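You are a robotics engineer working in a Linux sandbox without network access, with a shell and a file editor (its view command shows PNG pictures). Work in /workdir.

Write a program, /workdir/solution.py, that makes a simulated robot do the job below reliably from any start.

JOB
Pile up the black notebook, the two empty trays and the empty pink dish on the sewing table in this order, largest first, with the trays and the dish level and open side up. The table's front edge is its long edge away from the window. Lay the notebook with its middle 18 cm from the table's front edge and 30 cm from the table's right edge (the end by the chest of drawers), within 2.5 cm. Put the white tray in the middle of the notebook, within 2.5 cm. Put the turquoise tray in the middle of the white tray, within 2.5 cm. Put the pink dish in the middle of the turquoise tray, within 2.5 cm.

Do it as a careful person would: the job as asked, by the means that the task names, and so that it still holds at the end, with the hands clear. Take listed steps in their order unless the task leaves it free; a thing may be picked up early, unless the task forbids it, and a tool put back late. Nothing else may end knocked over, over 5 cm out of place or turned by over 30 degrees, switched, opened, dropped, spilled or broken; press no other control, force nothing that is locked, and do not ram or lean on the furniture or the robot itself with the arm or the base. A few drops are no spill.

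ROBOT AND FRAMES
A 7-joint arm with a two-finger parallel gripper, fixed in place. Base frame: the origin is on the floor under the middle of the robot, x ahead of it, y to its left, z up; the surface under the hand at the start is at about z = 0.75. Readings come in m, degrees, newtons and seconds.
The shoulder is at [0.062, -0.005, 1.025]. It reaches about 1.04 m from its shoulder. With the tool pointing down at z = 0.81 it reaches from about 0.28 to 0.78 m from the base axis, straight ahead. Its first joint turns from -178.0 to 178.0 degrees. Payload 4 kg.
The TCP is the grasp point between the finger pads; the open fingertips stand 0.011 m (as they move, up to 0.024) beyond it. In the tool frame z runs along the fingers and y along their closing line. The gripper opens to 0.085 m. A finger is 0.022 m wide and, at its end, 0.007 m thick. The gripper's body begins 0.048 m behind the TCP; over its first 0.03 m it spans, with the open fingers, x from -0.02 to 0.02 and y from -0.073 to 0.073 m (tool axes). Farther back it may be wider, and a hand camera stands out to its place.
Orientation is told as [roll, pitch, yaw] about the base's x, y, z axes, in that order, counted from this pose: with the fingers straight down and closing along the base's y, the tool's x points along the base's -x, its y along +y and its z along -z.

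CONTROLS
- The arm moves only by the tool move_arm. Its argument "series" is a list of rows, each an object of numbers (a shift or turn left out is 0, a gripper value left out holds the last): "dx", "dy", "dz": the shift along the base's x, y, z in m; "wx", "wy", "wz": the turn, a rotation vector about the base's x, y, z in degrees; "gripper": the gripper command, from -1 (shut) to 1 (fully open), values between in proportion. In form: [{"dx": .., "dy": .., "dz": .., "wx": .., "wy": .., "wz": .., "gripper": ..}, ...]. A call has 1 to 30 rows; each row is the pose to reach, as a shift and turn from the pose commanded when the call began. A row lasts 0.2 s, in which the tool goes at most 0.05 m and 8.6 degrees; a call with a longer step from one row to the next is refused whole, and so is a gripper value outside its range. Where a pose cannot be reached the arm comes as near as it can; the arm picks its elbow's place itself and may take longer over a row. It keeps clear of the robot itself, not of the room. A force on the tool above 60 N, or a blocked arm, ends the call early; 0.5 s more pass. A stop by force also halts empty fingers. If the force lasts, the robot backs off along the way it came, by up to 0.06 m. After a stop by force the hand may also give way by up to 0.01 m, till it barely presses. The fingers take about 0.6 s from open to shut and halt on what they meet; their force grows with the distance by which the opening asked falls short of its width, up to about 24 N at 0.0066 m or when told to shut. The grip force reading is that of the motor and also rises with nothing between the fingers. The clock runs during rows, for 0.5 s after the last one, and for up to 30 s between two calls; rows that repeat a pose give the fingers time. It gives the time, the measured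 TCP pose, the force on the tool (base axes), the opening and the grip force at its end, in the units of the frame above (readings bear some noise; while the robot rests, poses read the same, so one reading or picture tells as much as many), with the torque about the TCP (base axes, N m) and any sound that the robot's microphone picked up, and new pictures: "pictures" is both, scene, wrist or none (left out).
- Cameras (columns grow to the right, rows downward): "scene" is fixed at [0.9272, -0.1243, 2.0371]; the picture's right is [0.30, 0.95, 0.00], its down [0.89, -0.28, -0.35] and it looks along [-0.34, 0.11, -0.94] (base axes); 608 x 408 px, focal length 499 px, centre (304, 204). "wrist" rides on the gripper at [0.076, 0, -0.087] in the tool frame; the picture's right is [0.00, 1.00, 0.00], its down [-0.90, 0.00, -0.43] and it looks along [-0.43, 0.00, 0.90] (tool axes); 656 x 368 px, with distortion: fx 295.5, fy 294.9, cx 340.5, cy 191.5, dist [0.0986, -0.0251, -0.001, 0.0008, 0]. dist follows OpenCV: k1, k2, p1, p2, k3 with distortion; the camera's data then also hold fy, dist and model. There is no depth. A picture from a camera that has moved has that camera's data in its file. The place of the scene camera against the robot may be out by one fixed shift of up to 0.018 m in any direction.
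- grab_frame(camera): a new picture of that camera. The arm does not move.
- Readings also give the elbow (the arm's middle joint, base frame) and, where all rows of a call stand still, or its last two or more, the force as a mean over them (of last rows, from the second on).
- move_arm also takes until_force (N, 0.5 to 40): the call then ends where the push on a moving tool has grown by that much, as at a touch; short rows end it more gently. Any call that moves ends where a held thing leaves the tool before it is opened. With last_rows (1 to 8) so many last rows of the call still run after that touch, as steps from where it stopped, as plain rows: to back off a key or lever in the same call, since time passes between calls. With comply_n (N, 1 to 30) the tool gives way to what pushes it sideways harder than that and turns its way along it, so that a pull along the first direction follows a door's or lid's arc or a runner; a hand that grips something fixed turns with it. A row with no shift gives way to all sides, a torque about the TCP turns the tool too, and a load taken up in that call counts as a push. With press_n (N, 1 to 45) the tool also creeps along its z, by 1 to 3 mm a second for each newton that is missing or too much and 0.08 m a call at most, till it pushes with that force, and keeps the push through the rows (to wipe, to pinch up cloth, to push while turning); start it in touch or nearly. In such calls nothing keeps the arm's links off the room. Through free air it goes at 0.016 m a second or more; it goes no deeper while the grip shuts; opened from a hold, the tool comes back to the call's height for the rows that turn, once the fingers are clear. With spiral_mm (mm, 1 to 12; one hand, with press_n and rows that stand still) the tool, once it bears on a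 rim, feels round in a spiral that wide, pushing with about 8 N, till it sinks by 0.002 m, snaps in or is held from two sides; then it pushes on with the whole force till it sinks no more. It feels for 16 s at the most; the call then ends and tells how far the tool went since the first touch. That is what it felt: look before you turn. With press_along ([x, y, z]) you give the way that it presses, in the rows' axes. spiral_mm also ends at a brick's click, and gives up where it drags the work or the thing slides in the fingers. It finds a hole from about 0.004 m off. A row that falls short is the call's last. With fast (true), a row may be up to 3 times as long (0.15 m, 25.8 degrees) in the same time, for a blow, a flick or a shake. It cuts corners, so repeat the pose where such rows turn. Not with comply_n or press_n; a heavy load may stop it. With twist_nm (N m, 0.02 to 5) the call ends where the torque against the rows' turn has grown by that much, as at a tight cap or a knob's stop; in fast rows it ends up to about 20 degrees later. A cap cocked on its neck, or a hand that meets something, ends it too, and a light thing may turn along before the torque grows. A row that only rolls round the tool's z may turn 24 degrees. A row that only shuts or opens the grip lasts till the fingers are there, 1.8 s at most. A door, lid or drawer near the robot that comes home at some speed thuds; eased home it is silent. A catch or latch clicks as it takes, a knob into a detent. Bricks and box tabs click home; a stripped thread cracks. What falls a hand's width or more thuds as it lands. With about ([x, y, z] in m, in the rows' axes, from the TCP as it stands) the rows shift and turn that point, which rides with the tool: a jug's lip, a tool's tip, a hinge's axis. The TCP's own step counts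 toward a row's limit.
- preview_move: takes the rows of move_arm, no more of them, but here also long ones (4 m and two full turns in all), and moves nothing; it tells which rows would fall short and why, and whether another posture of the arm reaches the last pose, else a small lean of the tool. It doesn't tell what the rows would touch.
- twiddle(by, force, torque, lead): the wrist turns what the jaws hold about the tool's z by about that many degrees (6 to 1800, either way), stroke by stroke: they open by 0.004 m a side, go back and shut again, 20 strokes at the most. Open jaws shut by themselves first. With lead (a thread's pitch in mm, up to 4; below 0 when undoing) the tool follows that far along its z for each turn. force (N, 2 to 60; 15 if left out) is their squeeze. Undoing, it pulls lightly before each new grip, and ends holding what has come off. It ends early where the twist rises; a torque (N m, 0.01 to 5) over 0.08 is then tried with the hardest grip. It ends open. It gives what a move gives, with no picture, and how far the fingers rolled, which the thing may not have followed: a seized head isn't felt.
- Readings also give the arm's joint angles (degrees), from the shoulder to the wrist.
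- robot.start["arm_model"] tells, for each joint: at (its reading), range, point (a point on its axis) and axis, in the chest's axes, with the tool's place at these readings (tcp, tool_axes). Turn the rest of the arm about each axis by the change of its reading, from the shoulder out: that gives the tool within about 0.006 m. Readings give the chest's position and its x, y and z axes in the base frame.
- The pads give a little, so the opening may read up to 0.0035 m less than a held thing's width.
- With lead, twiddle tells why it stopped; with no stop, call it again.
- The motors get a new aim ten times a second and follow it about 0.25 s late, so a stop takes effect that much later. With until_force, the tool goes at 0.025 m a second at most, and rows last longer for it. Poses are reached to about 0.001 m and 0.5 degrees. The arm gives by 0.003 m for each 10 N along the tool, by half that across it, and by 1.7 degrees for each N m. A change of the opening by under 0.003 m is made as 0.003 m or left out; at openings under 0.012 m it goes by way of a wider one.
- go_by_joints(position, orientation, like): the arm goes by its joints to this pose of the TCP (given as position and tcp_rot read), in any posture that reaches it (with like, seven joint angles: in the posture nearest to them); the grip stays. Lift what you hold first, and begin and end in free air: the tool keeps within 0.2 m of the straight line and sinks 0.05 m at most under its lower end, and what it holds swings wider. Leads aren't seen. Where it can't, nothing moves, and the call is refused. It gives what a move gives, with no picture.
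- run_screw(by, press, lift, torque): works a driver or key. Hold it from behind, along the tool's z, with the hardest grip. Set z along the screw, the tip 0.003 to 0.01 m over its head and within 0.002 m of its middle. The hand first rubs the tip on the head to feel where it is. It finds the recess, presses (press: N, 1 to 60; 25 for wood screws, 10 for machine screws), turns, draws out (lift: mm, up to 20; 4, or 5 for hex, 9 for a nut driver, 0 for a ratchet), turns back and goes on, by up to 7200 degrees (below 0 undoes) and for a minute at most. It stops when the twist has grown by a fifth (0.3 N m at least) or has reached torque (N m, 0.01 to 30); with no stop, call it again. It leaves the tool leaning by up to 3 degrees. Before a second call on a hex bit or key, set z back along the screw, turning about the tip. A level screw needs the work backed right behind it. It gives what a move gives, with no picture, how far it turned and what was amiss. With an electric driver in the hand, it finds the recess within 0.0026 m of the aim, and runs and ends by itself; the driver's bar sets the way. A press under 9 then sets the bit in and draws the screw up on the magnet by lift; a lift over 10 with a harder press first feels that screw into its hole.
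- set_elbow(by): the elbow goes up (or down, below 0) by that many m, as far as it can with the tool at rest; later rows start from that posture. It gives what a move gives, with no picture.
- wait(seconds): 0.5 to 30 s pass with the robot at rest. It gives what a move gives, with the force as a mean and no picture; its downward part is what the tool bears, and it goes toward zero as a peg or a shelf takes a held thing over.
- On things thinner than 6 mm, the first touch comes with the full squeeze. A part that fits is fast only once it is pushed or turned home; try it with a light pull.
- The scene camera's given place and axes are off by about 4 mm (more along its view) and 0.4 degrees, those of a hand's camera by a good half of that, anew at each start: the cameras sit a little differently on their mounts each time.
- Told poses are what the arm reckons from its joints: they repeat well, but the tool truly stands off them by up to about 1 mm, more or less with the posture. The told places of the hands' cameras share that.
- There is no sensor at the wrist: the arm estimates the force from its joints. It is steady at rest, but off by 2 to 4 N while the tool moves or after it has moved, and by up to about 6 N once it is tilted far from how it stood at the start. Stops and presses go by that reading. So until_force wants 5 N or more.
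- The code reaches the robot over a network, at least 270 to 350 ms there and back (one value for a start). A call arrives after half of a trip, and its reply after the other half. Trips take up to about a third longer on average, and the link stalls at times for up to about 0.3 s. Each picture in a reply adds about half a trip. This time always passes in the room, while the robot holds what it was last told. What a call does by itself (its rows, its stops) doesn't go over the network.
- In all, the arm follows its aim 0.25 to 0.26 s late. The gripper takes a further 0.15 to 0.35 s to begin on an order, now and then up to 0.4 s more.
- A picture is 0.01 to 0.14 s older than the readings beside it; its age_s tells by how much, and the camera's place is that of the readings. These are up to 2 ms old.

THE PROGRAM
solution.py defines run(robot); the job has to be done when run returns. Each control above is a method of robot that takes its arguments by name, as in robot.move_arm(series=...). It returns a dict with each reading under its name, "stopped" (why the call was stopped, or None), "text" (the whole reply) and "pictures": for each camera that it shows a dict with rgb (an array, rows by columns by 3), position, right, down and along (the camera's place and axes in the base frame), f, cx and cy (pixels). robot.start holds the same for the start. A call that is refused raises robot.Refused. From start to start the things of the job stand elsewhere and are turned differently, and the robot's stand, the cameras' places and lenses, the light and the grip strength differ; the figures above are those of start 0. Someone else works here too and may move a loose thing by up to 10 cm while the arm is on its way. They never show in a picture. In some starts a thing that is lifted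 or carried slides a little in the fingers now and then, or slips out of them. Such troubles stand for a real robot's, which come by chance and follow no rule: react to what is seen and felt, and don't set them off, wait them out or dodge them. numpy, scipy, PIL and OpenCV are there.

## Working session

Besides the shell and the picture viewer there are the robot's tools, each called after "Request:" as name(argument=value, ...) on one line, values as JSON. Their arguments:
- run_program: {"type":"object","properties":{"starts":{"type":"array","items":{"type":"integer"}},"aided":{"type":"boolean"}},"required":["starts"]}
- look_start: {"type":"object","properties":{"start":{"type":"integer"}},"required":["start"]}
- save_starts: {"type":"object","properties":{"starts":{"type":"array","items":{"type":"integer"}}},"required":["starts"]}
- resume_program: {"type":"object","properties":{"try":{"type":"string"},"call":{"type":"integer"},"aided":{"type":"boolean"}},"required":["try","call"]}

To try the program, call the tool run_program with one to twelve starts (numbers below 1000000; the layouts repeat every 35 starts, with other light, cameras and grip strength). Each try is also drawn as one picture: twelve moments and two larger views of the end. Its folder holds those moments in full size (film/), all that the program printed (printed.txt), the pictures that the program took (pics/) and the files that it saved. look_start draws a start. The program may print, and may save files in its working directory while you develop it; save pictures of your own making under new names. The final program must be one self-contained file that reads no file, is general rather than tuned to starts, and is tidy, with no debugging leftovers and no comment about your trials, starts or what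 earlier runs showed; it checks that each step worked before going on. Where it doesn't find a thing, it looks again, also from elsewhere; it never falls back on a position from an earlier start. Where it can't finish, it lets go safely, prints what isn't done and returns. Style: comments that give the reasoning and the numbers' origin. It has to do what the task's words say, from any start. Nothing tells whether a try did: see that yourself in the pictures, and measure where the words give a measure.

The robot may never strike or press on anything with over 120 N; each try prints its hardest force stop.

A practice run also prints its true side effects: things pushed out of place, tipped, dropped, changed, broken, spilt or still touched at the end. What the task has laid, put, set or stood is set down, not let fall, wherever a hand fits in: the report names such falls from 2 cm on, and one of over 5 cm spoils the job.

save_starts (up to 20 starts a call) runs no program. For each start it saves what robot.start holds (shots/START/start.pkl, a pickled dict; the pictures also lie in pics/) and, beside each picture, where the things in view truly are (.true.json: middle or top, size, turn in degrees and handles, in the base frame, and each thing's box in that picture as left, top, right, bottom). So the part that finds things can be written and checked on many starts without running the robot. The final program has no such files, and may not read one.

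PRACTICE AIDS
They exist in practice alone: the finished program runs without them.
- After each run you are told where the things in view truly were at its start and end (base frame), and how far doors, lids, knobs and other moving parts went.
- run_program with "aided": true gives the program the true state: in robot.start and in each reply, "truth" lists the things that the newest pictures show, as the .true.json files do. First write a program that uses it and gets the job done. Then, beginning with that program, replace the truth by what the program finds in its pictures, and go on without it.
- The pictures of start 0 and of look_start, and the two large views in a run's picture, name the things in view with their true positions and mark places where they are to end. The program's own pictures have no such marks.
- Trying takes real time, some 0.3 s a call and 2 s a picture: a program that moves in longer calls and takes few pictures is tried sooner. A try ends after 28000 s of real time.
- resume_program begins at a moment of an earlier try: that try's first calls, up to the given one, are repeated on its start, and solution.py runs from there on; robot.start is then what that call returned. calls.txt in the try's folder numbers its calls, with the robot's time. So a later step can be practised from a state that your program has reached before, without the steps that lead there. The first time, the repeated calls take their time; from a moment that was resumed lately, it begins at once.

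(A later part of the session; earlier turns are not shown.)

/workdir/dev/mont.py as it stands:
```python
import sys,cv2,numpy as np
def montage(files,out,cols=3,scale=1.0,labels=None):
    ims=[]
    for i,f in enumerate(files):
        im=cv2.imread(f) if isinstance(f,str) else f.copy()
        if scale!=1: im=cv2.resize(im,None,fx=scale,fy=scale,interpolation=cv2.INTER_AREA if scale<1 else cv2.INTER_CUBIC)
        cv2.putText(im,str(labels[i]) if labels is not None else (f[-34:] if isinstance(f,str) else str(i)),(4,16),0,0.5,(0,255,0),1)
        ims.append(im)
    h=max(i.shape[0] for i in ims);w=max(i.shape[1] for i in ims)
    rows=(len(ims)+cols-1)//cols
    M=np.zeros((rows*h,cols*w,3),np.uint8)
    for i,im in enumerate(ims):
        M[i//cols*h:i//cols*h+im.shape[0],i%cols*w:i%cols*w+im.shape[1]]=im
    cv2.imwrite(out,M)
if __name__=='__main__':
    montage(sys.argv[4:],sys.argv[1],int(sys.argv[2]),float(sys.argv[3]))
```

```bash
cd /workdir; cat > dev/tab.py <<'E'
import json,pickle,numpy as np
for s in range(40):
    T={}
    for c in('wrist','scene'):
        for t in json.load(open(f'shots/{s}/pics/000_{c}.true.json'))['things']:
            if 'centre' in t or 'table' in t['name']: T[t['name']]=t
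    st=pickle.load(open(f'shots/{s}/start.pkl','rb'))
    def f(n):
        t=T.get(n)
        if not t: return '-'*20
        c=t.get('centre',t.get('top'))
        return f"{c[0]:.3f},{c[1]:+.3f},{t['yaw']:+6.1f}"
    sc=st['pictures']['scene']
    print(f"{s:2d} tab",f('front of the sewing table'),'nb',f('notebook'),'W',f('clip tray'),'T',f('bobbin tray'),'P',f('button dish'),'ch',f("tailor's chalk")[:12],'sm',f('sewing machine')[:12])
names=set()
for s in range(40):
    for c in('wrist','scene'):
        for t in json.load(open(f'shots/{s}/pics/000_{c}.true.json'))['things']:
            names.add((t['name'],tuple(t.get('size',[])),tuple(t.get('foot_top_z',[])), t.get('top',[0,0,0])[2]))
for n in sorted(names): print(n)
for s in range(40):
    st=pickle.load(open(f'shots/{s}/start.pkl','rb'));sc=st['pictures']['scene'];w=st['pictures']['wrist']
    print(s,st['position'],st['tcp_rot'],st['joint angles'],st['chest position'],np.round(sc['position'],2),sc['f'],sc['rgb'].shape,w['f'],w['rgb'].shape, 'dist' in sc)
E
python3 dev/tab.py
```

```text
 0 tab 0.405,+0.550, -90.0 nb 0.406,+0.187, -90.0 W 0.806,-0.074, -90.0 T 0.561,-0.219, -90.0 P 0.427,-0.216, -90.0 ch 0.581,+0.130 sm 0.707,+0.437
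 1 tab 0.455,+0.550, -90.0 nb 0.520,+0.313, -90.0 W 0.736,+0.068, -90.0 T 0.678,-0.176, -90.0 P 0.515,-0.199, -90.0 ch 0.631,+0.130 sm 0.757,+0.437
 2 tab 0.355,+0.500, -90.0 nb 0.435,+0.377, -90.0 W 0.615,-0.003, -90.0 T 0.513,-0.258, -90.0 P 0.364,-0.259, -90.0 ch 0.531,+0.080 sm 0.657,+0.387
 3 tab 0.455,+0.600, -90.0 nb 0.485,+0.250, -90.0 W 0.854,+0.010, -90.0 T 0.681,-0.091, -90.0 P 0.391,-0.198, -90.0 ch 0.631,+0.180 sm ------------
 4 tab 0.405,+0.550, -90.0 nb 0.481,+0.308, -90.0 W 0.690,-0.009, -90.0 T 0.587,-0.207, -90.0 P 0.344,-0.243, -90.0 ch 0.581,+0.130 sm ------------
 5 tab 0.405,+0.550, -90.0 nb 0.405,+0.169, -90.0 W 0.684,+0.049, -90.0 T 0.711,-0.229, -90.0 P 0.509,-0.207, -90.0 ch 0.581,+0.130 sm ------------
 6 tab 0.455,+0.500, -90.0 nb 0.486,+0.340, -90.0 W 0.861,-0.172, -90.0 T 0.689,-0.080, -90.0 P 0.395,-0.272, -90.0 ch 0.631,+0.080 sm ------------
 7 tab 0.405,+0.600, -90.0 nb 0.475,+0.386, -90.0 W 0.669,+0.150, -90.0 T 0.656,-0.161, -90.0 P 0.452,-0.141, -90.0 ch 0.581,+0.180 sm 0.707,+0.487
 8 tab 0.405,+0.550, -90.0 nb 0.441,+0.483, -90.0 W 0.782,-0.187, -90.0 T 0.663,-0.248, -90.0 P 0.529,-0.246, -90.0 ch 0.581,+0.130 sm ------------
 9 tab 0.355,+0.500, -90.0 nb 0.365,+0.154, -90.0 W 0.782,-0.168, -90.0 T 0.582,-0.198, -90.0 P 0.429,-0.239, -90.0 ch 0.531,+0.080 sm 0.657,+0.387
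10 tab 0.405,+0.550, -90.0 nb 0.492,+0.335, -90.0 W 0.796,-0.044, -90.0 T 0.665,-0.198, -90.0 P 0.486,-0.259, -90.0 ch ------------ sm ------------
11 tab 0.405,+0.550, -90.0 nb 0.447,+0.294, -90.0 W 0.670,+0.022, -90.0 T 0.657,-0.214, -90.0 P 0.484,-0.229, -90.0 ch 0.581,+0.130 sm ------------
12 tab 0.355,+0.600, -90.0 nb 0.350,+0.372, -90.0 W 0.753,-0.027, -90.0 T 0.633,-0.087, -90.0 P 0.471,-0.160, -90.0 ch ------------ sm ------------
13 tab 0.455,+0.550, -90.0 nb 0.535,+0.365, -90.0 W 0.880,-0.102, -90.0 T 0.676,-0.103, -90.0 P 0.467,-0.200, -90.0 ch 0.631,+0.130 sm ------------
14 tab 0.405,+0.550, -90.0 nb 0.422,+0.472, -90.0 W 0.664,+0.037, -90.0 T 0.651,-0.194, -90.0 P 0.376,-0.230, -90.0 ch 0.581,+0.130 sm ------------
15 tab 0.455,+0.500, -90.0 nb 0.497,+0.211, -90.0 W 0.685,-0.058, -90.0 T 0.627,-0.258, -90.0 P 0.382,-0.262, -90.0 ch ------------ sm ------------
16 tab 0.355,+0.550, -90.0 nb 0.353,+0.369, -90.0 W 0.870,-0.049, -90.0 T 0.546,-0.209, -90.0 P 0.280,-0.250, -90.0 ch 0.531,+0.130 sm 0.657,+0.437
17 tab 0.455,+0.550, -90.0 nb 0.470,+0.210, -90.0 W 0.726,+0.008, -90.0 T 0.747,-0.226, -90.0 P 0.383,-0.246, -90.0 ch 0.631,+0.130 sm ------------
18 tab 0.405,+0.550, -90.0 nb 0.475,+0.384, -90.0 W 0.655,-0.037, -90.0 T 0.668,-0.247, -90.0 P 0.332,-0.214, -90.0 ch 0.581,+0.130 sm 0.707,+0.437
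19 tab 0.405,+0.500, -90.0 nb 0.469,+0.454, -90.0 W 0.666,-0.015, -90.0 T 0.636,-0.246, -90.0 P 0.436,-0.254, -90.0 ch 0.581,+0.080 sm 0.707,+0.387
20 tab 0.405,+0.550, -90.0 nb 0.408,+0.338, -90.0 W 0.657,+0.002, -90.0 T 0.659,-0.245, -90.0 P 0.413,-0.245, -90.0 ch 0.581,+0.130 sm 0.707,+0.437
21 tab 0.405,+0.500, -90.0 nb 0.427,+0.316, -90.0 W 0.830,-0.176, -90.0 T 0.628,-0.223, -90.0 P 0.493,-0.281, -90.0 ch ------------ sm ------------
22 tab 0.405,+0.550, -90.0 nb 0.433,+0.186, -90.0 W 0.669,+0.069, -90.0 T 0.654,-0.127, -90.0 P 0.476,-0.239, -90.0 ch 0.581,+0.130 sm 0.707,+0.437
23 tab -------------------- nb 0.437,+0.327, -90.0 W 0.645,+0.026, -90.0 T 0.700,-0.170, -90.0 P 0.510,-0.197, -90.0 ch 0.581,+0.180 sm ------------
24 tab 0.355,+0.500, -90.0 nb 0.389,+0.071, -90.0 W 0.788,-0.094, -90.0 T 0.611,-0.063, -90.0 P 0.347,-0.266, -90.0 ch 0.531,+0.080 sm 0.657,+0.387
25 tab 0.355,+0.500, -90.0 nb 0.428,+0.207, -90.0 W 0.788,-0.093, -90.0 T 0.657,-0.223, -90.0 P 0.468,-0.249, -90.0 ch ------------ sm ------------
26 tab -------------------- nb 0.530,+0.406, -90.0 W 0.820,-0.115, -90.0 T 0.692,-0.142, -90.0 P 0.533,-0.175, -90.0 ch ------------ sm ------------
27 tab 0.355,+0.550, -90.0 nb 0.394,+0.371, -90.0 W 0.619,-0.010, -90.0 T 0.635,-0.228, -90.0 P 0.305,-0.208, -90.0 ch 0.531,+0.130 sm 0.657,+0.437
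28 tab 0.405,+0.500, -90.0 nb 0.434,+0.374, -90.0 W 0.666,+0.027, -90.0 T 0.704,-0.201, -90.0 P 0.401,-0.247, -90.0 ch ------------ sm ------------
29 tab 0.405,+0.600, -90.0 nb 0.423,+0.392, -90.0 W 0.812,-0.012, -90.0 T 0.694,-0.041, -90.0 P 0.448,-0.132, -90.0 ch ------------ sm ------------
30 tab -------------------- nb 0.432,+0.211, -90.0 W 0.832,+0.009, -90.0 T 0.720,-0.129, -90.0 P 0.354,-0.173, -90.0 ch 0.581,+0.180 sm 0.707,+0.487
31 tab 0.405,+0.500, -90.0 nb 0.477,+0.234, -90.0 W 0.850,-0.119, -90.0 T 0.717,-0.298, -90.0 P 0.488,-0.278, -90.0 ch 0.581,+0.080 sm 0.707,+0.387
32 tab 0.405,+0.550, -90.0 nb 0.442,+0.407, -90.0 W 0.678,+0.098, -90.0 T 0.723,-0.081, -90.0 P 0.423,-0.199, -90.0 ch 0.581,+0.130 sm ------------
33 tab 0.405,+0.600, -90.0 nb 0.454,+0.448, -90.0 W 0.656,+0.077, -90.0 T 0.692,-0.106, -90.0 P 0.426,-0.136, -90.0 ch ------------ sm ------------
34 tab 0.455,+0.550, -90.0 nb 0.449,+0.499, -90.0 W 0.735,+0.049, -90.0 T 0.703,-0.134, -90.0 P 0.564,-0.234, -90.0 ch ------------ sm ------------
35 tab -------------------- nb 0.406,+0.187, -90.0 W 0.806,-0.074, -90.0 T 0.561,-0.219, -90.0 P 0.427,-0.216, -90.0 ch 0.581,+0.130 sm 0.707,+0.437
36 tab 0.455,+0.550, -90.0 nb 0.520,+0.313, -90.0 W 0.736,+0.068, -90.0 T 0.678,-0.176, -90.0 P 0.515,-0.199, -90.0 ch 0.631,+0.130 sm 0.757,+0.437
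37 tab 0.355,+0.500, -90.0 nb 0.435,+0.377, -90.0 W 0.615,-0.003, -90.0 T 0.513,-0.258, -90.0 P 0.364,-0.259, -90.0 ch 0.531,+0.080 sm 0.657,+0.387
38 tab 0.455,+0.600, -90.0 nb 0.485,+0.250, -90.0 W 0.854,+0.010, -90.0 T 0.681,-0.091, -90.0 P 0.391,-0.198, -90.0 ch ------------ sm ------------
39 tab 0.405,+0.550, -90.0 nb 0.481,+0.308, -90.0 W 0.690,-0.009, -90.0 T 0.587,-0.207, -90.0 P 0.344,-0.243, -90.0 ch 0.581,+0.130 sm 0.707,+0.437
('accessory drawer', (), (), 0)
('bobbin cover', (), (), 0)
('bobbin cover catch', (), (), 0)
('bobbin tray', (0.16, 0.09, 0.016), (0.75, 0.766), 0)
('bobbin winder spindle', (), (), 0)
('bobbin winder switch', (), (), 0)
('button dish', (0.1, 0.14, 0.024), (0.75, 0.774), 0)
('clip tray', (0.16, 0.1), (), 0.753)
('clip tray', (0.17, 0.11, 0.018), (0.75, 0.768), 0)
('front of the sewing table', (1.6, 0.23), (), 0.75)
('handwheel', (), (), 0)
('lower basket panel', (), (), 0)
('notebook', (0.155, 0.21, 0.013), (0.75, 0.763), 0)
('power switch', (), (), 0)
('presser foot lever', (), (), 0)
('sewing machine', (0.45, 0.192, 0.34), (0.75, 1.09), 0)
('speed slider', (), (), 0)
('spool of thread', (0.028, 0.028, 0.043), (1.045, 1.088), 0)
('stitch dial', (), (), 0)
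('stitch length dial', (), (), 0)
("tailor's chalk", (0.042, 0.039, 0.007), (0.75, 0.757), 0)
('upper basket panel', (), (), 0)
0 [0.5107, 0.2963, 0.96] [0.0, 0.0, 0.0] [26.3, 35.8, -12.4, 73.2, 7.6, 71.8, 141.1] [-0.0, -0.0001, 1.0248] [ 0.93 -0.12  2.04] 498.9 (408, 608, 3) 295.5 (368, 656, 3) False
1 [0.4224, 0.1808, 1.0227] [0.0, 0.0, 0.0] [-2.1, 18.8, -38.6, 92.7, 12.2, 72.7, 141.4] [-0.0001, -0.0, 1.0247] [0.82 0.11 1.69] 475.2 (408, 608, 3) 295.5 (368, 656, 3) False
2 [0.5025, 0.2071, 0.959] [0.0, 0.0, 0.0] [4.6, 32.6, -33.4, 84.3, 18.6, 68.6, 139.4] [0.0001, 0.0002, 1.0249] [0.57 0.13 1.77] 485.8 (408, 608, 3) 295.5 (368, 656, 3) False
3 [0.5177, 0.0825, 0.9925] [0.0, 0.0, 0.0] [-20.9, 32.5, -51.1, 85.0, 25.7, 74.8, 147.4] [-0.0001, 0.0, 1.0248] [ 1.   -0.02  2.06] 521.9 (408, 608, 3) 295.5 (368, 656, 3) False
4 [0.4457, -0.2057, 0.9625] [0.0, 0.0, 0.0] [-4.6, 23.8, 33.7, 96.0, -14.4, 64.6, -137.7] [0.0, -0.0001, 1.0247] [0.41 0.14 1.78] 366.6 (408, 608, 3) 295.5 (368, 656, 3) False
5 [0.453, -0.0784, 1.0431] [0.0, 0.0, -0.1] [14.0, 14.2, 32.8, 92.6, -7.9, 75.5, -160.1] [-0.0001, 0.0, 1.0247] [ 0.66 -0.24  1.73] 361.8 (408, 608, 3) 295.5 (368, 656, 3) False
6 [0.4589, -0.0757, 1.0441] [0.0, -0.1, 0.0] [14.4, 14.9, 33.1, 91.6, -8.3, 75.9, -160.2] [0.0, 0.0001, 1.0247] [0.27 0.29 1.79] 348.6 (408, 608, 3) 295.5 (368, 656, 3) False
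7 [0.4534, 0.1562, 0.9563] [0.0, -0.1, -0.1] [-7.6, 26.5, -42.1, 97.4, 19.5, 63.6, 139.7] [-0.0003, -0.0001, 1.0248] [0.65 0.13 1.77] 493.6 (408, 608, 3) 295.5 (368, 656, 3) False
8 [0.5283, -0.1261, 0.9973] [0.0, -0.1, 0.0] [11.3, 29.9, 43.1, 82.7, -20.6, 75.5, -146.8] [-0.0001, -0.0002, 1.0248] [0.66 0.02 1.85] 380.1 (408, 608, 3) 295.5 (368, 656, 3) False
9 [0.5437, 0.01, 0.9887] [0.1, -0.1, -0.3] [-29.2, 36.0, -52.9, 81.7, 28.8, 76.4, 154.6] [-0.0001, -0.0002, 1.0247] [ 0.6  -0.09  1.78] 346.5 (408, 608, 3) 295.5 (368, 656, 3) False
10 [0.3927, -0.3229, 1.0151] [0.0, 0.0, -0.1] [-41.3, 22.6, 4.5, 83.8, -1.9, 73.7, -134.1] [-0.0, -0.0, 1.0249] [ 0.56 -0.06  1.77] 315.7 (408, 608, 3) 295.5 (368, 656, 3) False
11 [0.5251, -0.1403, 1.0027] [0.0, 0.0, 0.0] [8.8, 29.4, 41.9, 81.8, -19.8, 76.2, -145.9] [-0.0002, 0.0, 1.0248] [ 0.44 -0.09  2.12] 560.5 (408, 608, 3) 295.5 (368, 656, 3) False
12 [0.4529, -0.1728, 1.0305] [0.0, 0.0, 0.0] [9.7, 21.2, 47.9, 89.5, -16.0, 76.5, -139.9] [0.0001, -0.0001, 1.0248] [0.6  0.12 1.78] 437.8 (408, 608, 3) 295.5 (368, 656, 3) False
13 [0.4049, 0.134, 1.0191] [0.0, 0.0, 0.0] [-24.9, 19.8, -61.2, 98.8, 18.2, 72.2, 139.5] [0.0002, -0.0, 1.0247] [ 0.88 -0.04  1.76] 384.2 (408, 608, 3) 295.5 (368, 656, 3) False
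14 [0.5185, -0.1627, 0.9813] [0.0, 0.0, 0.0] [7.3, 31.1, 44.0, 84.3, -22.0, 73.4, -141.2] [-0.0001, -0.0001, 1.0248] [0.59 0.41 1.8 ] 470.2 (408, 608, 3) 295.5 (368, 656, 3) False
15 [0.3313, -0.434, 0.9607] [0.1, 0.0, 0.4] [-51.2, 31.5, 11.6, 80.1, -6.5, 69.2, -116.2] [0.0001, -0.0002, 1.0249] [ 0.69 -0.14  1.69] 440.5 (408, 608, 3) 295.5 (368, 656, 3) False
16 [0.4556, 0.1192, 0.9951] [0.0, -0.1, 0.0] [-17.9, 24.4, -49.5, 94.7, 19.6, 70.0, 144.2] [-0.0, -0.0001, 1.0246] [ 0.51 -0.    1.89] 251.6 (408, 608, 3) 295.5 (368, 656, 3) False
17 [0.4356, 0.1018, 1.0599] [0.0, 0.0, 0.0] [-32.5, 24.5, -69.9, 89.7, 23.1, 82.1, 141.1] [-0.0, 0.0001, 1.0248] [0.74 0.09 1.76] 451.0 (408, 608, 3) 295.5 (368, 656, 3) False
18 [0.3239, 0.3011, 0.9505] [0.1, 0.0, 0.0] [48.8, 18.3, 0.4, 103.3, -0.2, 58.4, 131.7] [-0.0001, -0.0, 1.025] [0.54 0.4  1.79] 422.3 (408, 608, 3) 295.5 (368, 656, 3) False
19 [0.3472, 0.2829, 0.9515] [0.1, -0.1, 0.1] [39.9, 18.7, -5.9, 102.5, 2.2, 58.7, 133.4] [-0.0001, -0.0001, 1.0248] [0.59 0.13 1.84] 514.0 (408, 608, 3) 295.5 (368, 656, 3) False
20 [0.5092, 0.2557, 0.9797] [0.0, 0.0, -0.1] [13.8, 34.0, -27.7, 75.9, 15.7, 73.7, 138.2] [0.0001, 0.0, 1.0249] [0.69 0.31 2.12] 560.5 (408, 608, 3) 295.5 (368, 656, 3) False
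21 [0.3465, -0.2696, 1.0449] [0.0, 0.0, 0.0] [-37.4, 12.2, 7.6, 92.9, -1.7, 75.0, -134.7] [-0.0, 0.0, 1.0249] [0.7  0.23 1.79] 473.2 (408, 608, 3) 295.5 (368, 656, 3) False
22 [0.3719, 0.2635, 0.991] [0.0, 0.0, -0.1] [30.6, 17.3, -12.5, 96.9, 4.1, 66.2, 135.8] [-0.0001, 0.0001, 1.0248] [ 0.44 -0.12  1.69] 460.7 (408, 608, 3) 295.5 (368, 656, 3) False
23 [0.535, -0.0954, 0.9545] [0.0, -0.1, -0.1] [16.1, 32.7, 44.7, 87.7, -23.9, 69.4, -147.6] [-0.0001, 0.0002, 1.0248] [0.36 0.39 1.73] 416.2 (408, 608, 3) 295.5 (368, 656, 3) False
24 [0.4721, 0.2695, 1.0475] [0.1, 0.0, 0.0] [22.7, 26.7, -17.1, 72.7, 7.6, 81.7, 140.8] [-0.0002, 0.0001, 1.0249] [0.54 0.05 1.77] 469.0 (408, 608, 3) 295.5 (368, 656, 3) False
25 [0.3025, -0.3319, 0.955] [0.0, 0.0, 0.0] [-52.6, 19.2, 1.9, 100.8, -0.7, 60.0, -125.3] [-0.0001, -0.0001, 1.0248] [0.74 0.05 1.74] 431.1 (408, 608, 3) 295.5 (368, 656, 3) False
26 [0.4901, -0.2351, 0.9914] [0.1, 0.0, -0.1] [-9.6, 28.6, 30.8, 82.0, -14.9, 73.4, -138.4] [-0.0, 0.0001, 1.0249] [0.46 0.44 1.75] 396.5 (408, 608, 3) 295.5 (368, 656, 3) False
27 [0.5046, 0.02, 0.9936] [0.0, -0.1, -0.1] [-40.3, 49.8, -88.1, 88.5, 49.8, 89.4, 132.7] [-0.0003, 0.0, 1.0247] [0.24 0.28 1.82] 365.7 (408, 608, 3) 295.5 (368, 656, 3) False
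28 [0.4191, -0.3461, 0.9528] [0.0, 0.0, 0.0] [-41.8, 30.0, 3.7, 83.8, -2.0, 66.3, -134.3] [0.0001, 0.0, 1.0249] [0.31 0.26 1.78] 341.0 (408, 608, 3) 295.5 (368, 656, 3) False
29 [0.4435, -0.3128, 1.0462] [0.1, 0.1, -0.1] [-28.3, 26.3, 18.2, 73.1, -8.0, 82.0, -134.3] [0.0, -0.0, 1.0246] [0.38 0.11 1.8 ] 276.5 (408, 608, 3) 295.5 (368, 656, 3) False
30 [0.4284, 0.1256, 0.9927] [0.0, -0.1, 0.0] [-17.9, 21.0, -49.5, 99.2, 17.2, 67.7, 143.7] [-0.0001, 0.0, 1.0246] [0.56 0.22 1.77] 540.5 (408, 608, 3) 295.5 (368, 656, 3) False
31 [0.5019, 0.2086, 0.9804] [0.0, 0.0, 0.0] [1.8, 32.8, -39.2, 81.8, 21.0, 72.8, 137.4] [-0.0, 0.0004, 1.0248] [ 0.72 -0.09  1.79] 410.8 (408, 608, 3) 295.5 (368, 656, 3) False
32 [0.2921, 0.3159, 0.9702] [0.0, 0.0, 0.0] [48.8, 16.2, -6.0, 102.3, 1.9, 61.6, 124.5] [-0.0001, -0.0001, 1.0247] [ 0.48 -0.21  1.75] 411.6 (408, 608, 3) 295.5 (368, 656, 3) False
33 [0.452, -0.1986, 1.0602] [-0.1, 0.0, 0.0] [3.9, 21.0, 45.2, 83.4, -14.8, 81.7, -138.4] [-0.0, -0.0001, 1.0246] [0.74 0.25 1.77] 514.4 (408, 608, 3) 295.5 (368, 656, 3) False
34 [0.5074, -0.1933, 1.0441] [0.0, 0.0, -0.1] [-2.2, 26.9, 35.0, 75.6, -15.2, 82.2, -143.7] [0.0001, 0.0, 1.0249] [0.79 0.16 1.77] 510.6 (408, 608, 3) 295.5 (368, 656, 3) False
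35 [0.5098, 0.1887, 0.9985] [0.0, -0.1, 0.0] [-0.3, 31.5, -38.4, 79.9, 19.6, 75.3, 141.1] [0.0001, -0.0001, 1.025] [ 0.57 -0.17  1.76] 367.1 (408, 608, 3) 295.5 (368, 656, 3) False
36 [0.4961, 0.2352, 0.9905] [0.1, 0.0, 0.0] [13.9, 29.9, -23.4, 79.6, 11.9, 72.9, 142.0] [-0.0001, -0.0002, 1.0248] [ 0.79 -0.13  1.68] 418.3 (408, 608, 3) 295.5 (368, 656, 3) False
37 [0.4673, 0.2699, 1.0266] [0.0, -0.1, -0.1] [22.6, 26.8, -17.5, 76.6, 8.0, 77.8, 139.9] [-0.0001, 0.0002, 1.0249] [0.57 0.29 1.75] 423.9 (408, 608, 3) 295.5 (368, 656, 3) False
38 [0.4977, -0.2172, 0.9765] [0.0, 0.0, 0.0] [-4.9, 29.9, 34.7, 84.1, -17.4, 71.4, -138.4] [-0.0001, -0.0001, 1.0248] [0.75 0.22 1.76] 417.0 (408, 608, 3) 295.5 (368, 656, 3) False
39 [0.477, 0.2606, 1.0525] [0.0, 0.0, -0.2] [21.5, 26.6, -17.3, 72.0, 7.7, 82.6, 141.8] [-0.0002, 0.0001, 1.0248] [ 0.57 -0.13  1.75] 361.1 (408, 608, 3) 295.5 (368, 656, 3) False
```

```bash
cd /workdir; python3 -c "
import cv2
im=cv2.imread('start0/pics/000_scene.png')
cv2.imwrite('dev/z.png',cv2.resize(im[150:380,170:608],None,fx=3.5,fy=3.5,interpolation=cv2.INTER_CUBIC))"
cat > dev/lib0.py <<'E'
import numpy as np, cv2, pickle
from scipy.spatial.transform import Rotation as Rot
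R0=np.diag([-1.,1.,-1.])
def rot_of(rpy): return Rot.from_euler('xyz',rpy,degrees=True).as_matrix()@R0
class Arm:
    def __init__(s,robot):
        s.r=robot; s.last=robot.start; s.n=0; s.log=[]
    @property
    def p(s): return np.array(s.last['position'],float)
    @property
    def R(s): return rot_of(s.last['tcp_rot'])
    def call(s,rows,**k):
        s.last=s.r.move_arm(series=rows,**k)
        l=s.last
        print('t%.1f'%l['t'],l['position'],l['tcp_rot'],'F',l['wrist_force'],'M',l['wrist_torque'],'w',l['gripper_width'],l['finger_force'],'stop:',l['stopped'])
        return l
    def go(s,p=None,rpy=None,grip=None,step=0.04,astep=8,hold=0,**k):
        p=s.p if p is None else np.array(p,float)
        R=s.R if rpy is None else rot_of(rpy)
        d=p-s.p; w=Rot.from_matrix(R@s.R.T).as_rotvec(degrees=True)
        n=int(max(1,np.ceil(np.linalg.norm(d)/step),np.ceil(np.linalg.norm(w)/astep)))
        n=min(n,30-hold)
        rows=[]
        for i in list(range(1,n+1))+[n]*hold:
            a=i/n
            r=dict(dx=d[0]*a,dy=d[1]*a,dz=d[2]*a,wx=w[0]*a,wy=w[1]*a,wz=w[2]*a)
            r={q:float(v) for q,v in r.items()}
            if grip is not None: r['gripper']=grip
            rows.append(r)
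        return s.call(rows,**k)
    def snap(s,name,cam='wrist'):
        r=s.r.grab_frame(camera=cam)
        pickle.dump(r,open(f'{name}.pkl','wb'))
        return r
def truth(r):
    return {t['name']:t for t in r['truth'] if 'centre' in t}
E
cat > dev/e1.py <<'E'
def run(robot):
    a=Arm(robot)
    print(type(robot.start['truth']))
    a.go([0.42,0.0,0.96])
    a.go([0.43,-0.216,0.84]); a.snap('pink')
    a.go([0.56,-0.219,0.84]); a.snap('turq')
    a.go([0.74,-0.074,0.84]); a.snap('white')
    a.go([0.70,-0.074,0.80],[0,-35,0]); a.snap('white2')
    a.go([0.50,-0.05,0.85],[0,0,0])
    a.go([0.50,-0.10,0.80],[0,-40,-90]); a.snap('side')
    a.go([0.42,0.187,0.86],[0,0,0]); a.snap('nb')
    r=a.go([0.406,0.187,0.80],[0,0,0])
    r=a.go([0.406,0.187,0.76],until_force=6,step=0.005)
    print(r['text'])
    rows=[dict(dy=-0.01*i) for i in range(1,11)]
    r=a.call(rows,press_n=10,pictures='both')
    print(r['text']); print(truth(r)['notebook'])
    a.go(a.p+[0,0,0.05])
    r=a.snap('after','scene');print(truth(r)['notebook'])
    print(robot.preview_move(series=[dict(dx=0.83-a.p[0],dy=-0.1-a.p[1],dz=0.765-a.p[2])])['text'])
E
cat dev/lib0.py dev/e1.py > solution.py
```

```text
(no output)
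```

View /workdir/dev/z.png

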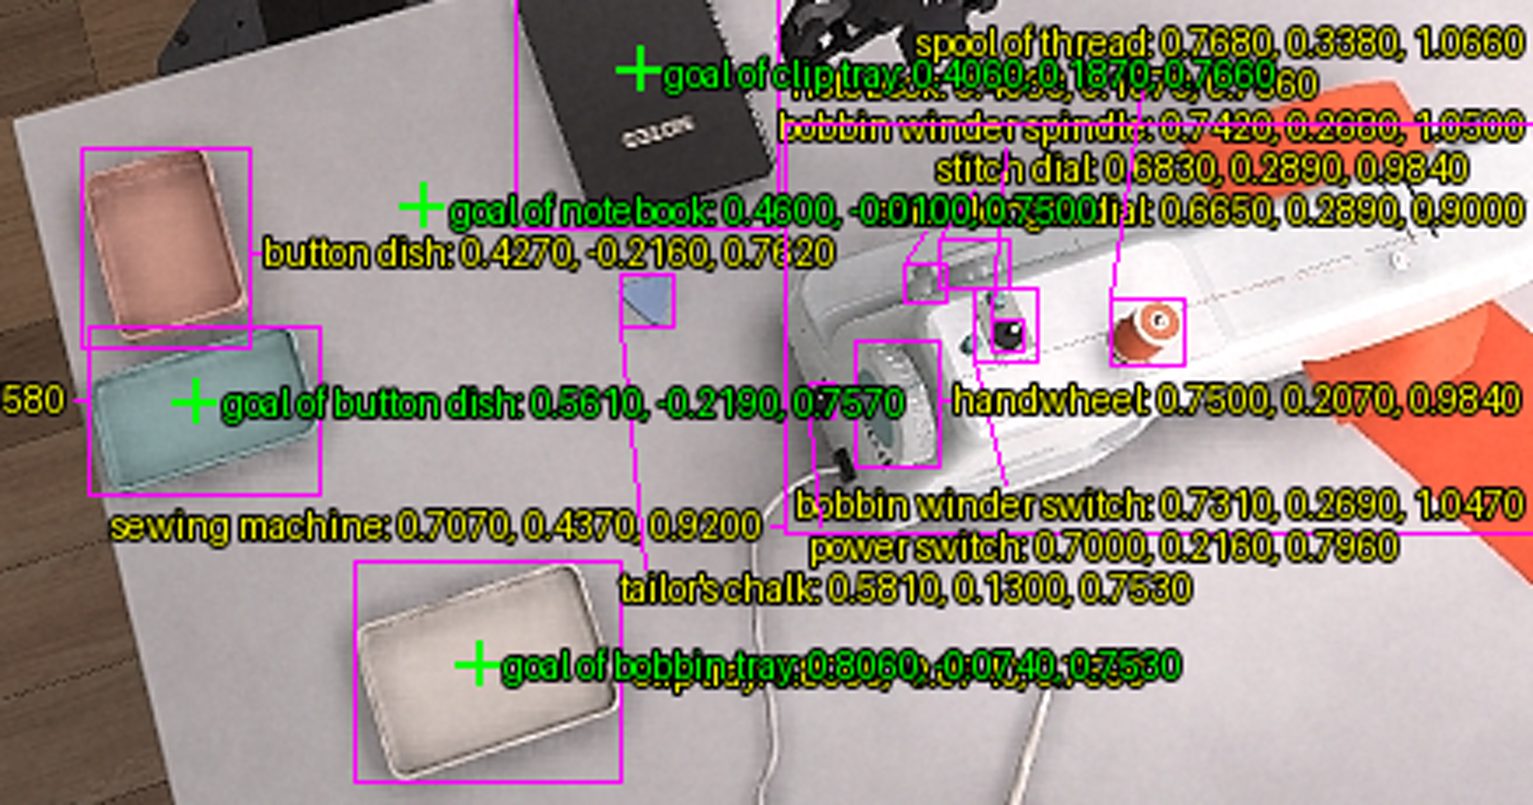

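Request:
run_program(starts=[0], aided=true)

```text
start 0: the program ran to its end; ended at 33 s after 20 calls; force stops 0; side effects: none; picture: runs/003_start0/film.png
truly, at the start (base frame, m): notebook middle [0.406, 0.187, 0.756], turned -90.0 degrees; front of the sewing table top [0.405, 0.55, 0.75], turned -90.0 degrees; clip tray middle [0.806, -0.074, 0.759], turned -90.0 degrees; bobbin tray middle [0.561, -0.219, 0.758], turned -90.0 degrees; clip tray top [0.806, -0.074, 0.753], turned -90.0 degrees; button dish middle [0.427, -0.216, 0.762], turned -90.0 degrees; stitch length dial middle [0.665, 0.289, 0.9], turned to 60.0 degrees (shut 0.0, open 120.0); stitch dial middle [0.683, 0.289, 0.984], turned to 0.0 degrees (shut 0.0, open 120.0); bobbin winder switch middle [0.731, 0.269, 1.047], slid to 0.0 (shut 0.0, open 0.007); bobbin winder spindle middle [0.742, 0.268, 1.05], turned to 0.0 degrees (shut 0.0, open 360.0); sewing machine middle [0.707, 0.437, 0.92], turned -90.0 degrees; handwheel middle [0.75, 0.207, 0.984], turned to 0.0 degrees (shut 0.0, open 360.0); power switch middle [0.7, 0.216, 0.796], turned to 24.0 degrees (shut 0.0, open 24.0); tailor's chalk middle [0.581, 0.13, 0.753], turned -90.0 degrees; spool of thread middle [0.768, 0.338, 1.066], turned -90.0 degrees; accessory drawer middle [0.636, 0.533, 0.778], slid to 0.0 (shut 0.0, open 0.056)
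truly, at the end (base frame, m): notebook middle [0.406, 0.091, 0.756], turned -90.0 degrees; front of the sewing table top [0.405, 0.55, 0.75], turned -90.0 degrees; clip tray middle [0.869, -0.095, 0.759], turned -87.0 degrees; bobbin tray middle [0.561, -0.219, 0.758], turned -90.0 degrees; clip tray top [0.869, -0.095, 0.753], turned -87.0 degrees; button dish middle [0.427, -0.216, 0.762], turned -90.0 degrees; tailor's chalk middle [0.581, 0.13, 0.753], turned -90.0 degrees; power switch middle [0.7, 0.216, 0.796], turned to 24.0 degrees (shut 0.0, open 24.0); stitch length dial middle [0.665, 0.289, 0.9], turned to 60.0 degrees (shut 0.0, open 120.0); stitch dial middle [0.683, 0.289, 0.984], turned to 0.0 degrees (shut 0.0, open 120.0); handwheel middle [0.75, 0.207, 0.984], turned to 0.0 degrees (shut 0.0, open 360.0); bobbin winder switch middle [0.731, 0.269, 1.047], slid to 0.0 (shut 0.0, open 0.007); sewing machine middle [0.707, 0.437, 0.92], turned -90.0 degrees; bobbin winder spindle middle [0.742, 0.268, 1.05], turned to 0.0 degrees (shut 0.0, open 360.0)
truly, parts that move: stitch length dial turns from 0 (shut) to 120 (open) degrees: 60 at the start, 60 to 60 on the way, 60 at the end; stitch dial turns from 0 (shut) to 120 (open) degrees: 0 at the start, 0 to 0 on the way, 0 at the end; bobbin winder switch slides from 0 (shut) to 7 (open) mm: 0 at the start, 0 to 0 on the way, 0 at the end; bobbin winder spindle turns from 0 (shut) to 360 (open) degrees: 0 at the start, 0 to 0 on the way, 0 at the end; handwheel turns from 0 (shut) to 360 (open) degrees: 0 at the start, 0 to 0 on the way, 0 at the end; power switch turns from 0 (shut) to 24 (open) degrees: 24 at the start, 24 to 24 on the way, 24 at the end; accessory drawer slides from 0 (shut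) to 56 (open) mm: 0 at the start, 0 to 0 on the way, 0 at the end
0852 0.2 stop: None
t15.7 [0.5006, -0.0503, 0.851] [0.1, -0.3, 0.1] F [0.2, -1.7, -1.9] M [0.29, -0.08, -0.07] w 0.0852 0.1 stop: None
t19.2 [0.5001, -0.0995, 0.7995] [0.4, -39.6, -90.4] F [-1.5, 0.5, -1.7] M [-0.32, -0.34, 0.16] w 0.0852 0.0 stop: None
t23.2 [0.419, 0.1872, 0.8599] [-0.1, 0.1, 0.2] F [0.0, -1.8, -0.2] M [0.34, -0.14, 0.04] w 0.0852 0.0 stop: None
t24.9 [0.4066, 0.1862, 0.7993] [-0.2, 0.1, 0.1] F [-1.4, -0.3, 2.0] M [0.03, -0.29, 0.01] w 0.0852 0.1 stop: None
t27.3 [0.4067, 0.1871, 0.7737] [0.0, 0.1, 0.1] F [-0.9, -0.5, 1.8] M [0.08, -0.18, 0.15] w 0.0852 0.2 stop: stopped in row 7: the force on the tool changed by as much as was asked; the commanded pose now lies on the row's line, as far along as the tool got
t: 27.3
position: [0.4067, 0.1871, 0.7737]
tcp_rot: [0.0, 0.1, 0.1]
wrist_force: [-0.9, -0.5, 1.8]
wrist_torque: [0.08, -0.18, 0.15]
gripper_width: 0.0852
finger_force: 0.2
joint angles: [-8.2, 53.1, -57.2, 114.9, 61.6, 49.8, 95.3]
elbow: [0.389, -0.0561, 1.2821]
joints allow a turn about the tool's z of: [360.0, -90.0]
chest position: [-0.0, -0.0001, 1.0248]
chest axes: [[1.0, 0.0, 0.0], [0.0, 1.0, 0.0], [0.0, 0.0, 1.0]]
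stopped in row 7: the force on the tool changed by as much as was asked; the commanded pose now lies on the row's line, as far along as the tool got
t30.1 [0.4077, 0.0906, 0.7732] [0.6, -0.1, 0.2] F [1.1, 5.6, 11.5] M [0.14, 0.17, -0.08] w 0.0861 1.3 stop: None
t: 30.1
position: [0.4077, 0.0906, 0.7732]
tcp_rot: [0.6, -0.1, 0.2]
wrist_force: [1.1, 5.6, 11.5]
wrist_torque: [0.14, 0.17, -0.08]
gripper_width: 0.0861
finger_force: 1.3
joint angles: [-23.8, 50.8, -57.2, 121.7, 63.9, 45.8, 104.9]
elbow: [0.3521, -0.1381, 1.2949]
joints allow a turn about the tool's z of: [360.0, -80.0]
chest position: [-0.0001, -0.0, 1.0248]
chest axes: [[1.0, 0.0, 0.0001], [0.0, 1.0, -0.0001], [-0.0001, 0.0001, 1.0]]
{'name': 'notebook', 'centre': [0.407, 0.094, 0.756], 'size': [0.155, 0.21, 0.013], 'yaw': -90.0, 'tilt': 0, 'foot_top_z': [0.75, 0.763]}
t31.8 [0.4065, 0.0867, 0.8189] [0.0, -0.3, -0.1] F [-1.1, 0.1, -1.7] M [-0.04, -0.19, -0.07] w 0.0852 0.0 stop: None
{'name': 'notebook', 'centre': [0.406, 0.091, 0.756], 'size': [0.155, 0.21, 0.013], 'yaw': -90.0, 'tilt': 0, 'foot_top_z': [0.75, 0.763]}
would fall short: row 1 (row 1: joint 7 at its end (1 is at the shoulder); short by 0.055 m and 0.0 degrees; no clear posture reaches the last pose from here; it does with the tool turned by [0.0, -30.0, 0.0] degrees about the base axes)
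```

```bash
cd /workdir; ls runs/003_start0 runs/003_start0/pics; head -12 runs/003_start0/printed.txt; cat runs/003_start0/calls.txt | cut -c1-150; python3 -c "
import pickle,cv2,sys
sys.path.insert(0,'dev')
from mont import montage
ims=[]
for n in ['pink','turq','white','white2','side','nb']:
    r=pickle.load(open(f'runs/003_start0/{n}.pkl','rb'))
    print(n,r.keys() if n=='pink' else '',[(t['name'],t['centre'],t['yaw']) for t in r['truth'] if t['name']=='clip tray' and 'centre' in t])
    ims.append(r['pictures']['wrist']['rgb'][...,::-1].copy())
montage(ims,'dev/m1.png',2,1.4)
"
```

```text
runs/003_start0:
after.pkl
calls.txt
film
film.png
nb.pkl
pics
pink.pkl
printed.txt
side.pkl
solution.py
turq.pkl
white.pkl
white2.pkl

runs/003_start0/pics:
000_scene.json
000_scene.png
000_wrist.json
000_wrist.png
003_wrist.json
003_wrist.png
006_wrist.json
006_wrist.png
008_wrist.json
008_wrist.png
011_wrist.json
011_wrist.png
015_wrist.json
015_wrist.png
017_wrist.json
017_wrist.png
021_scene.json
021_scene.png
021_wrist.json
021_wrist.png
023_scene.json
023_scene.png
<class 'list'>
t2.4 [0.4196, 0.0001, 0.9603] [0.1, 0.0, 0.0] F [0.4, -0.4, 0.9] M [0.04, 0.14, 0.08] w 0.0852 0.0 stop: None
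t4.9 [0.4304, -0.2162, 0.8395] [0.1, 0.0, 0.0] F [-0.8, -0.8, -2.0] M [0.02, 0.0, 0.02] w 0.0852 0.0 stop: None
t7.1 [0.5595, -0.2187, 0.8397] [0.1, 0.3, 0.0] F [-1.7, -0.4, 1.5] M [-0.08, -0.18, 0.01] w 0.0852 0.2 stop: None
t9.7 [0.7398, -0.0747, 0.8398] [0.0, 0.3, -0.1] F [-1.4, -0.7, -0.8] M [0.01, -0.2, 0.02] w 0.0852 0.0 stop: None
t12.8 [0.7002, -0.0731, 0.8004] [-0.2, -35.3, 0.1] F [0.4, -1.4, -0.5] M [0.34, -0.14, 0.19] w 0.0852 0.2 stop: None
t15.7 [0.5006, -0.0503, 0.851] [0.1, -0.3, 0.1] F [0.2, -1.7, -1.9] M [0.29, -0.08, -0.07] w 0.0852 0.1 stop: None
t19.2 [0.5001, -0.0995, 0.7995] [0.4, -39.6, -90.4] F [-1.5, 0.5, -1.7] M [-0.32, -0.34, 0.16] w 0.0852 0.0 stop: None
t23.2 [0.419, 0.1872, 0.8599] [-0.1, 0.1, 0.2] F [0.0, -1.8, -0.2] M [0.34, -0.14, 0.04] w 0.0852 0.0 stop: None
t24.9 [0.4066, 0.1862, 0.7993] [-0.2, 0.1, 0.1] F [-1.4, -0.3, 2.0] M [0.03, -0.29, 0.01] w 0.0852 0.1 stop: None
t27.3 [0.4067, 0.1871, 0.7737] [0.0, 0.1, 0.1] F [-0.9, -0.5, 1.8] M [0.08, -0.18, 0.15] w 0.0852 0.2 stop: stopped in row 7: the force on the tool changed by as much as was asked; the commanded pose now lies on the row's line, as far along as the tool got
t: 27.3
1 2.4 s move_arm
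2 4.9 s move_arm
3 5.2 s grab_frame
4 7.1 s move_arm
5 7.5 s grab_frame
6 9.7 s move_arm
7 10.1 s grab_frame
8 12.8 s move_arm
9 13.1 s grab_frame
10 15.7 s move_arm
11 19.2 s move_arm
12 19.6 s grab_frame
13 23.2 s move_arm
14 23.5 s grab_frame
15 24.9 s move_arm
16 27.3 s move_arm
17 30.1 s move_arm
18 31.8 s move_arm
19 32.2 s grab_frame
20 32.7 s preview_move
pink dict_keys(['stopped', 'text', 'taken', 'truth', 'pictures']) [('clip tray', [0.806, -0.074, 0.759], -90.0)]
turq  [('clip tray', [0.806, -0.074, 0.759], -90.0)]
white  [('clip tray', [0.806, -0.074, 0.759], -90.0)]
white2  [('clip tray', [0.869, -0.095, 0.759], -87.0)]
side  [('clip tray', [0.869, -0.095, 0.759], -87.0)]
nb  [('clip tray', [0.869, -0.095, 0.759], -87.0)]
```

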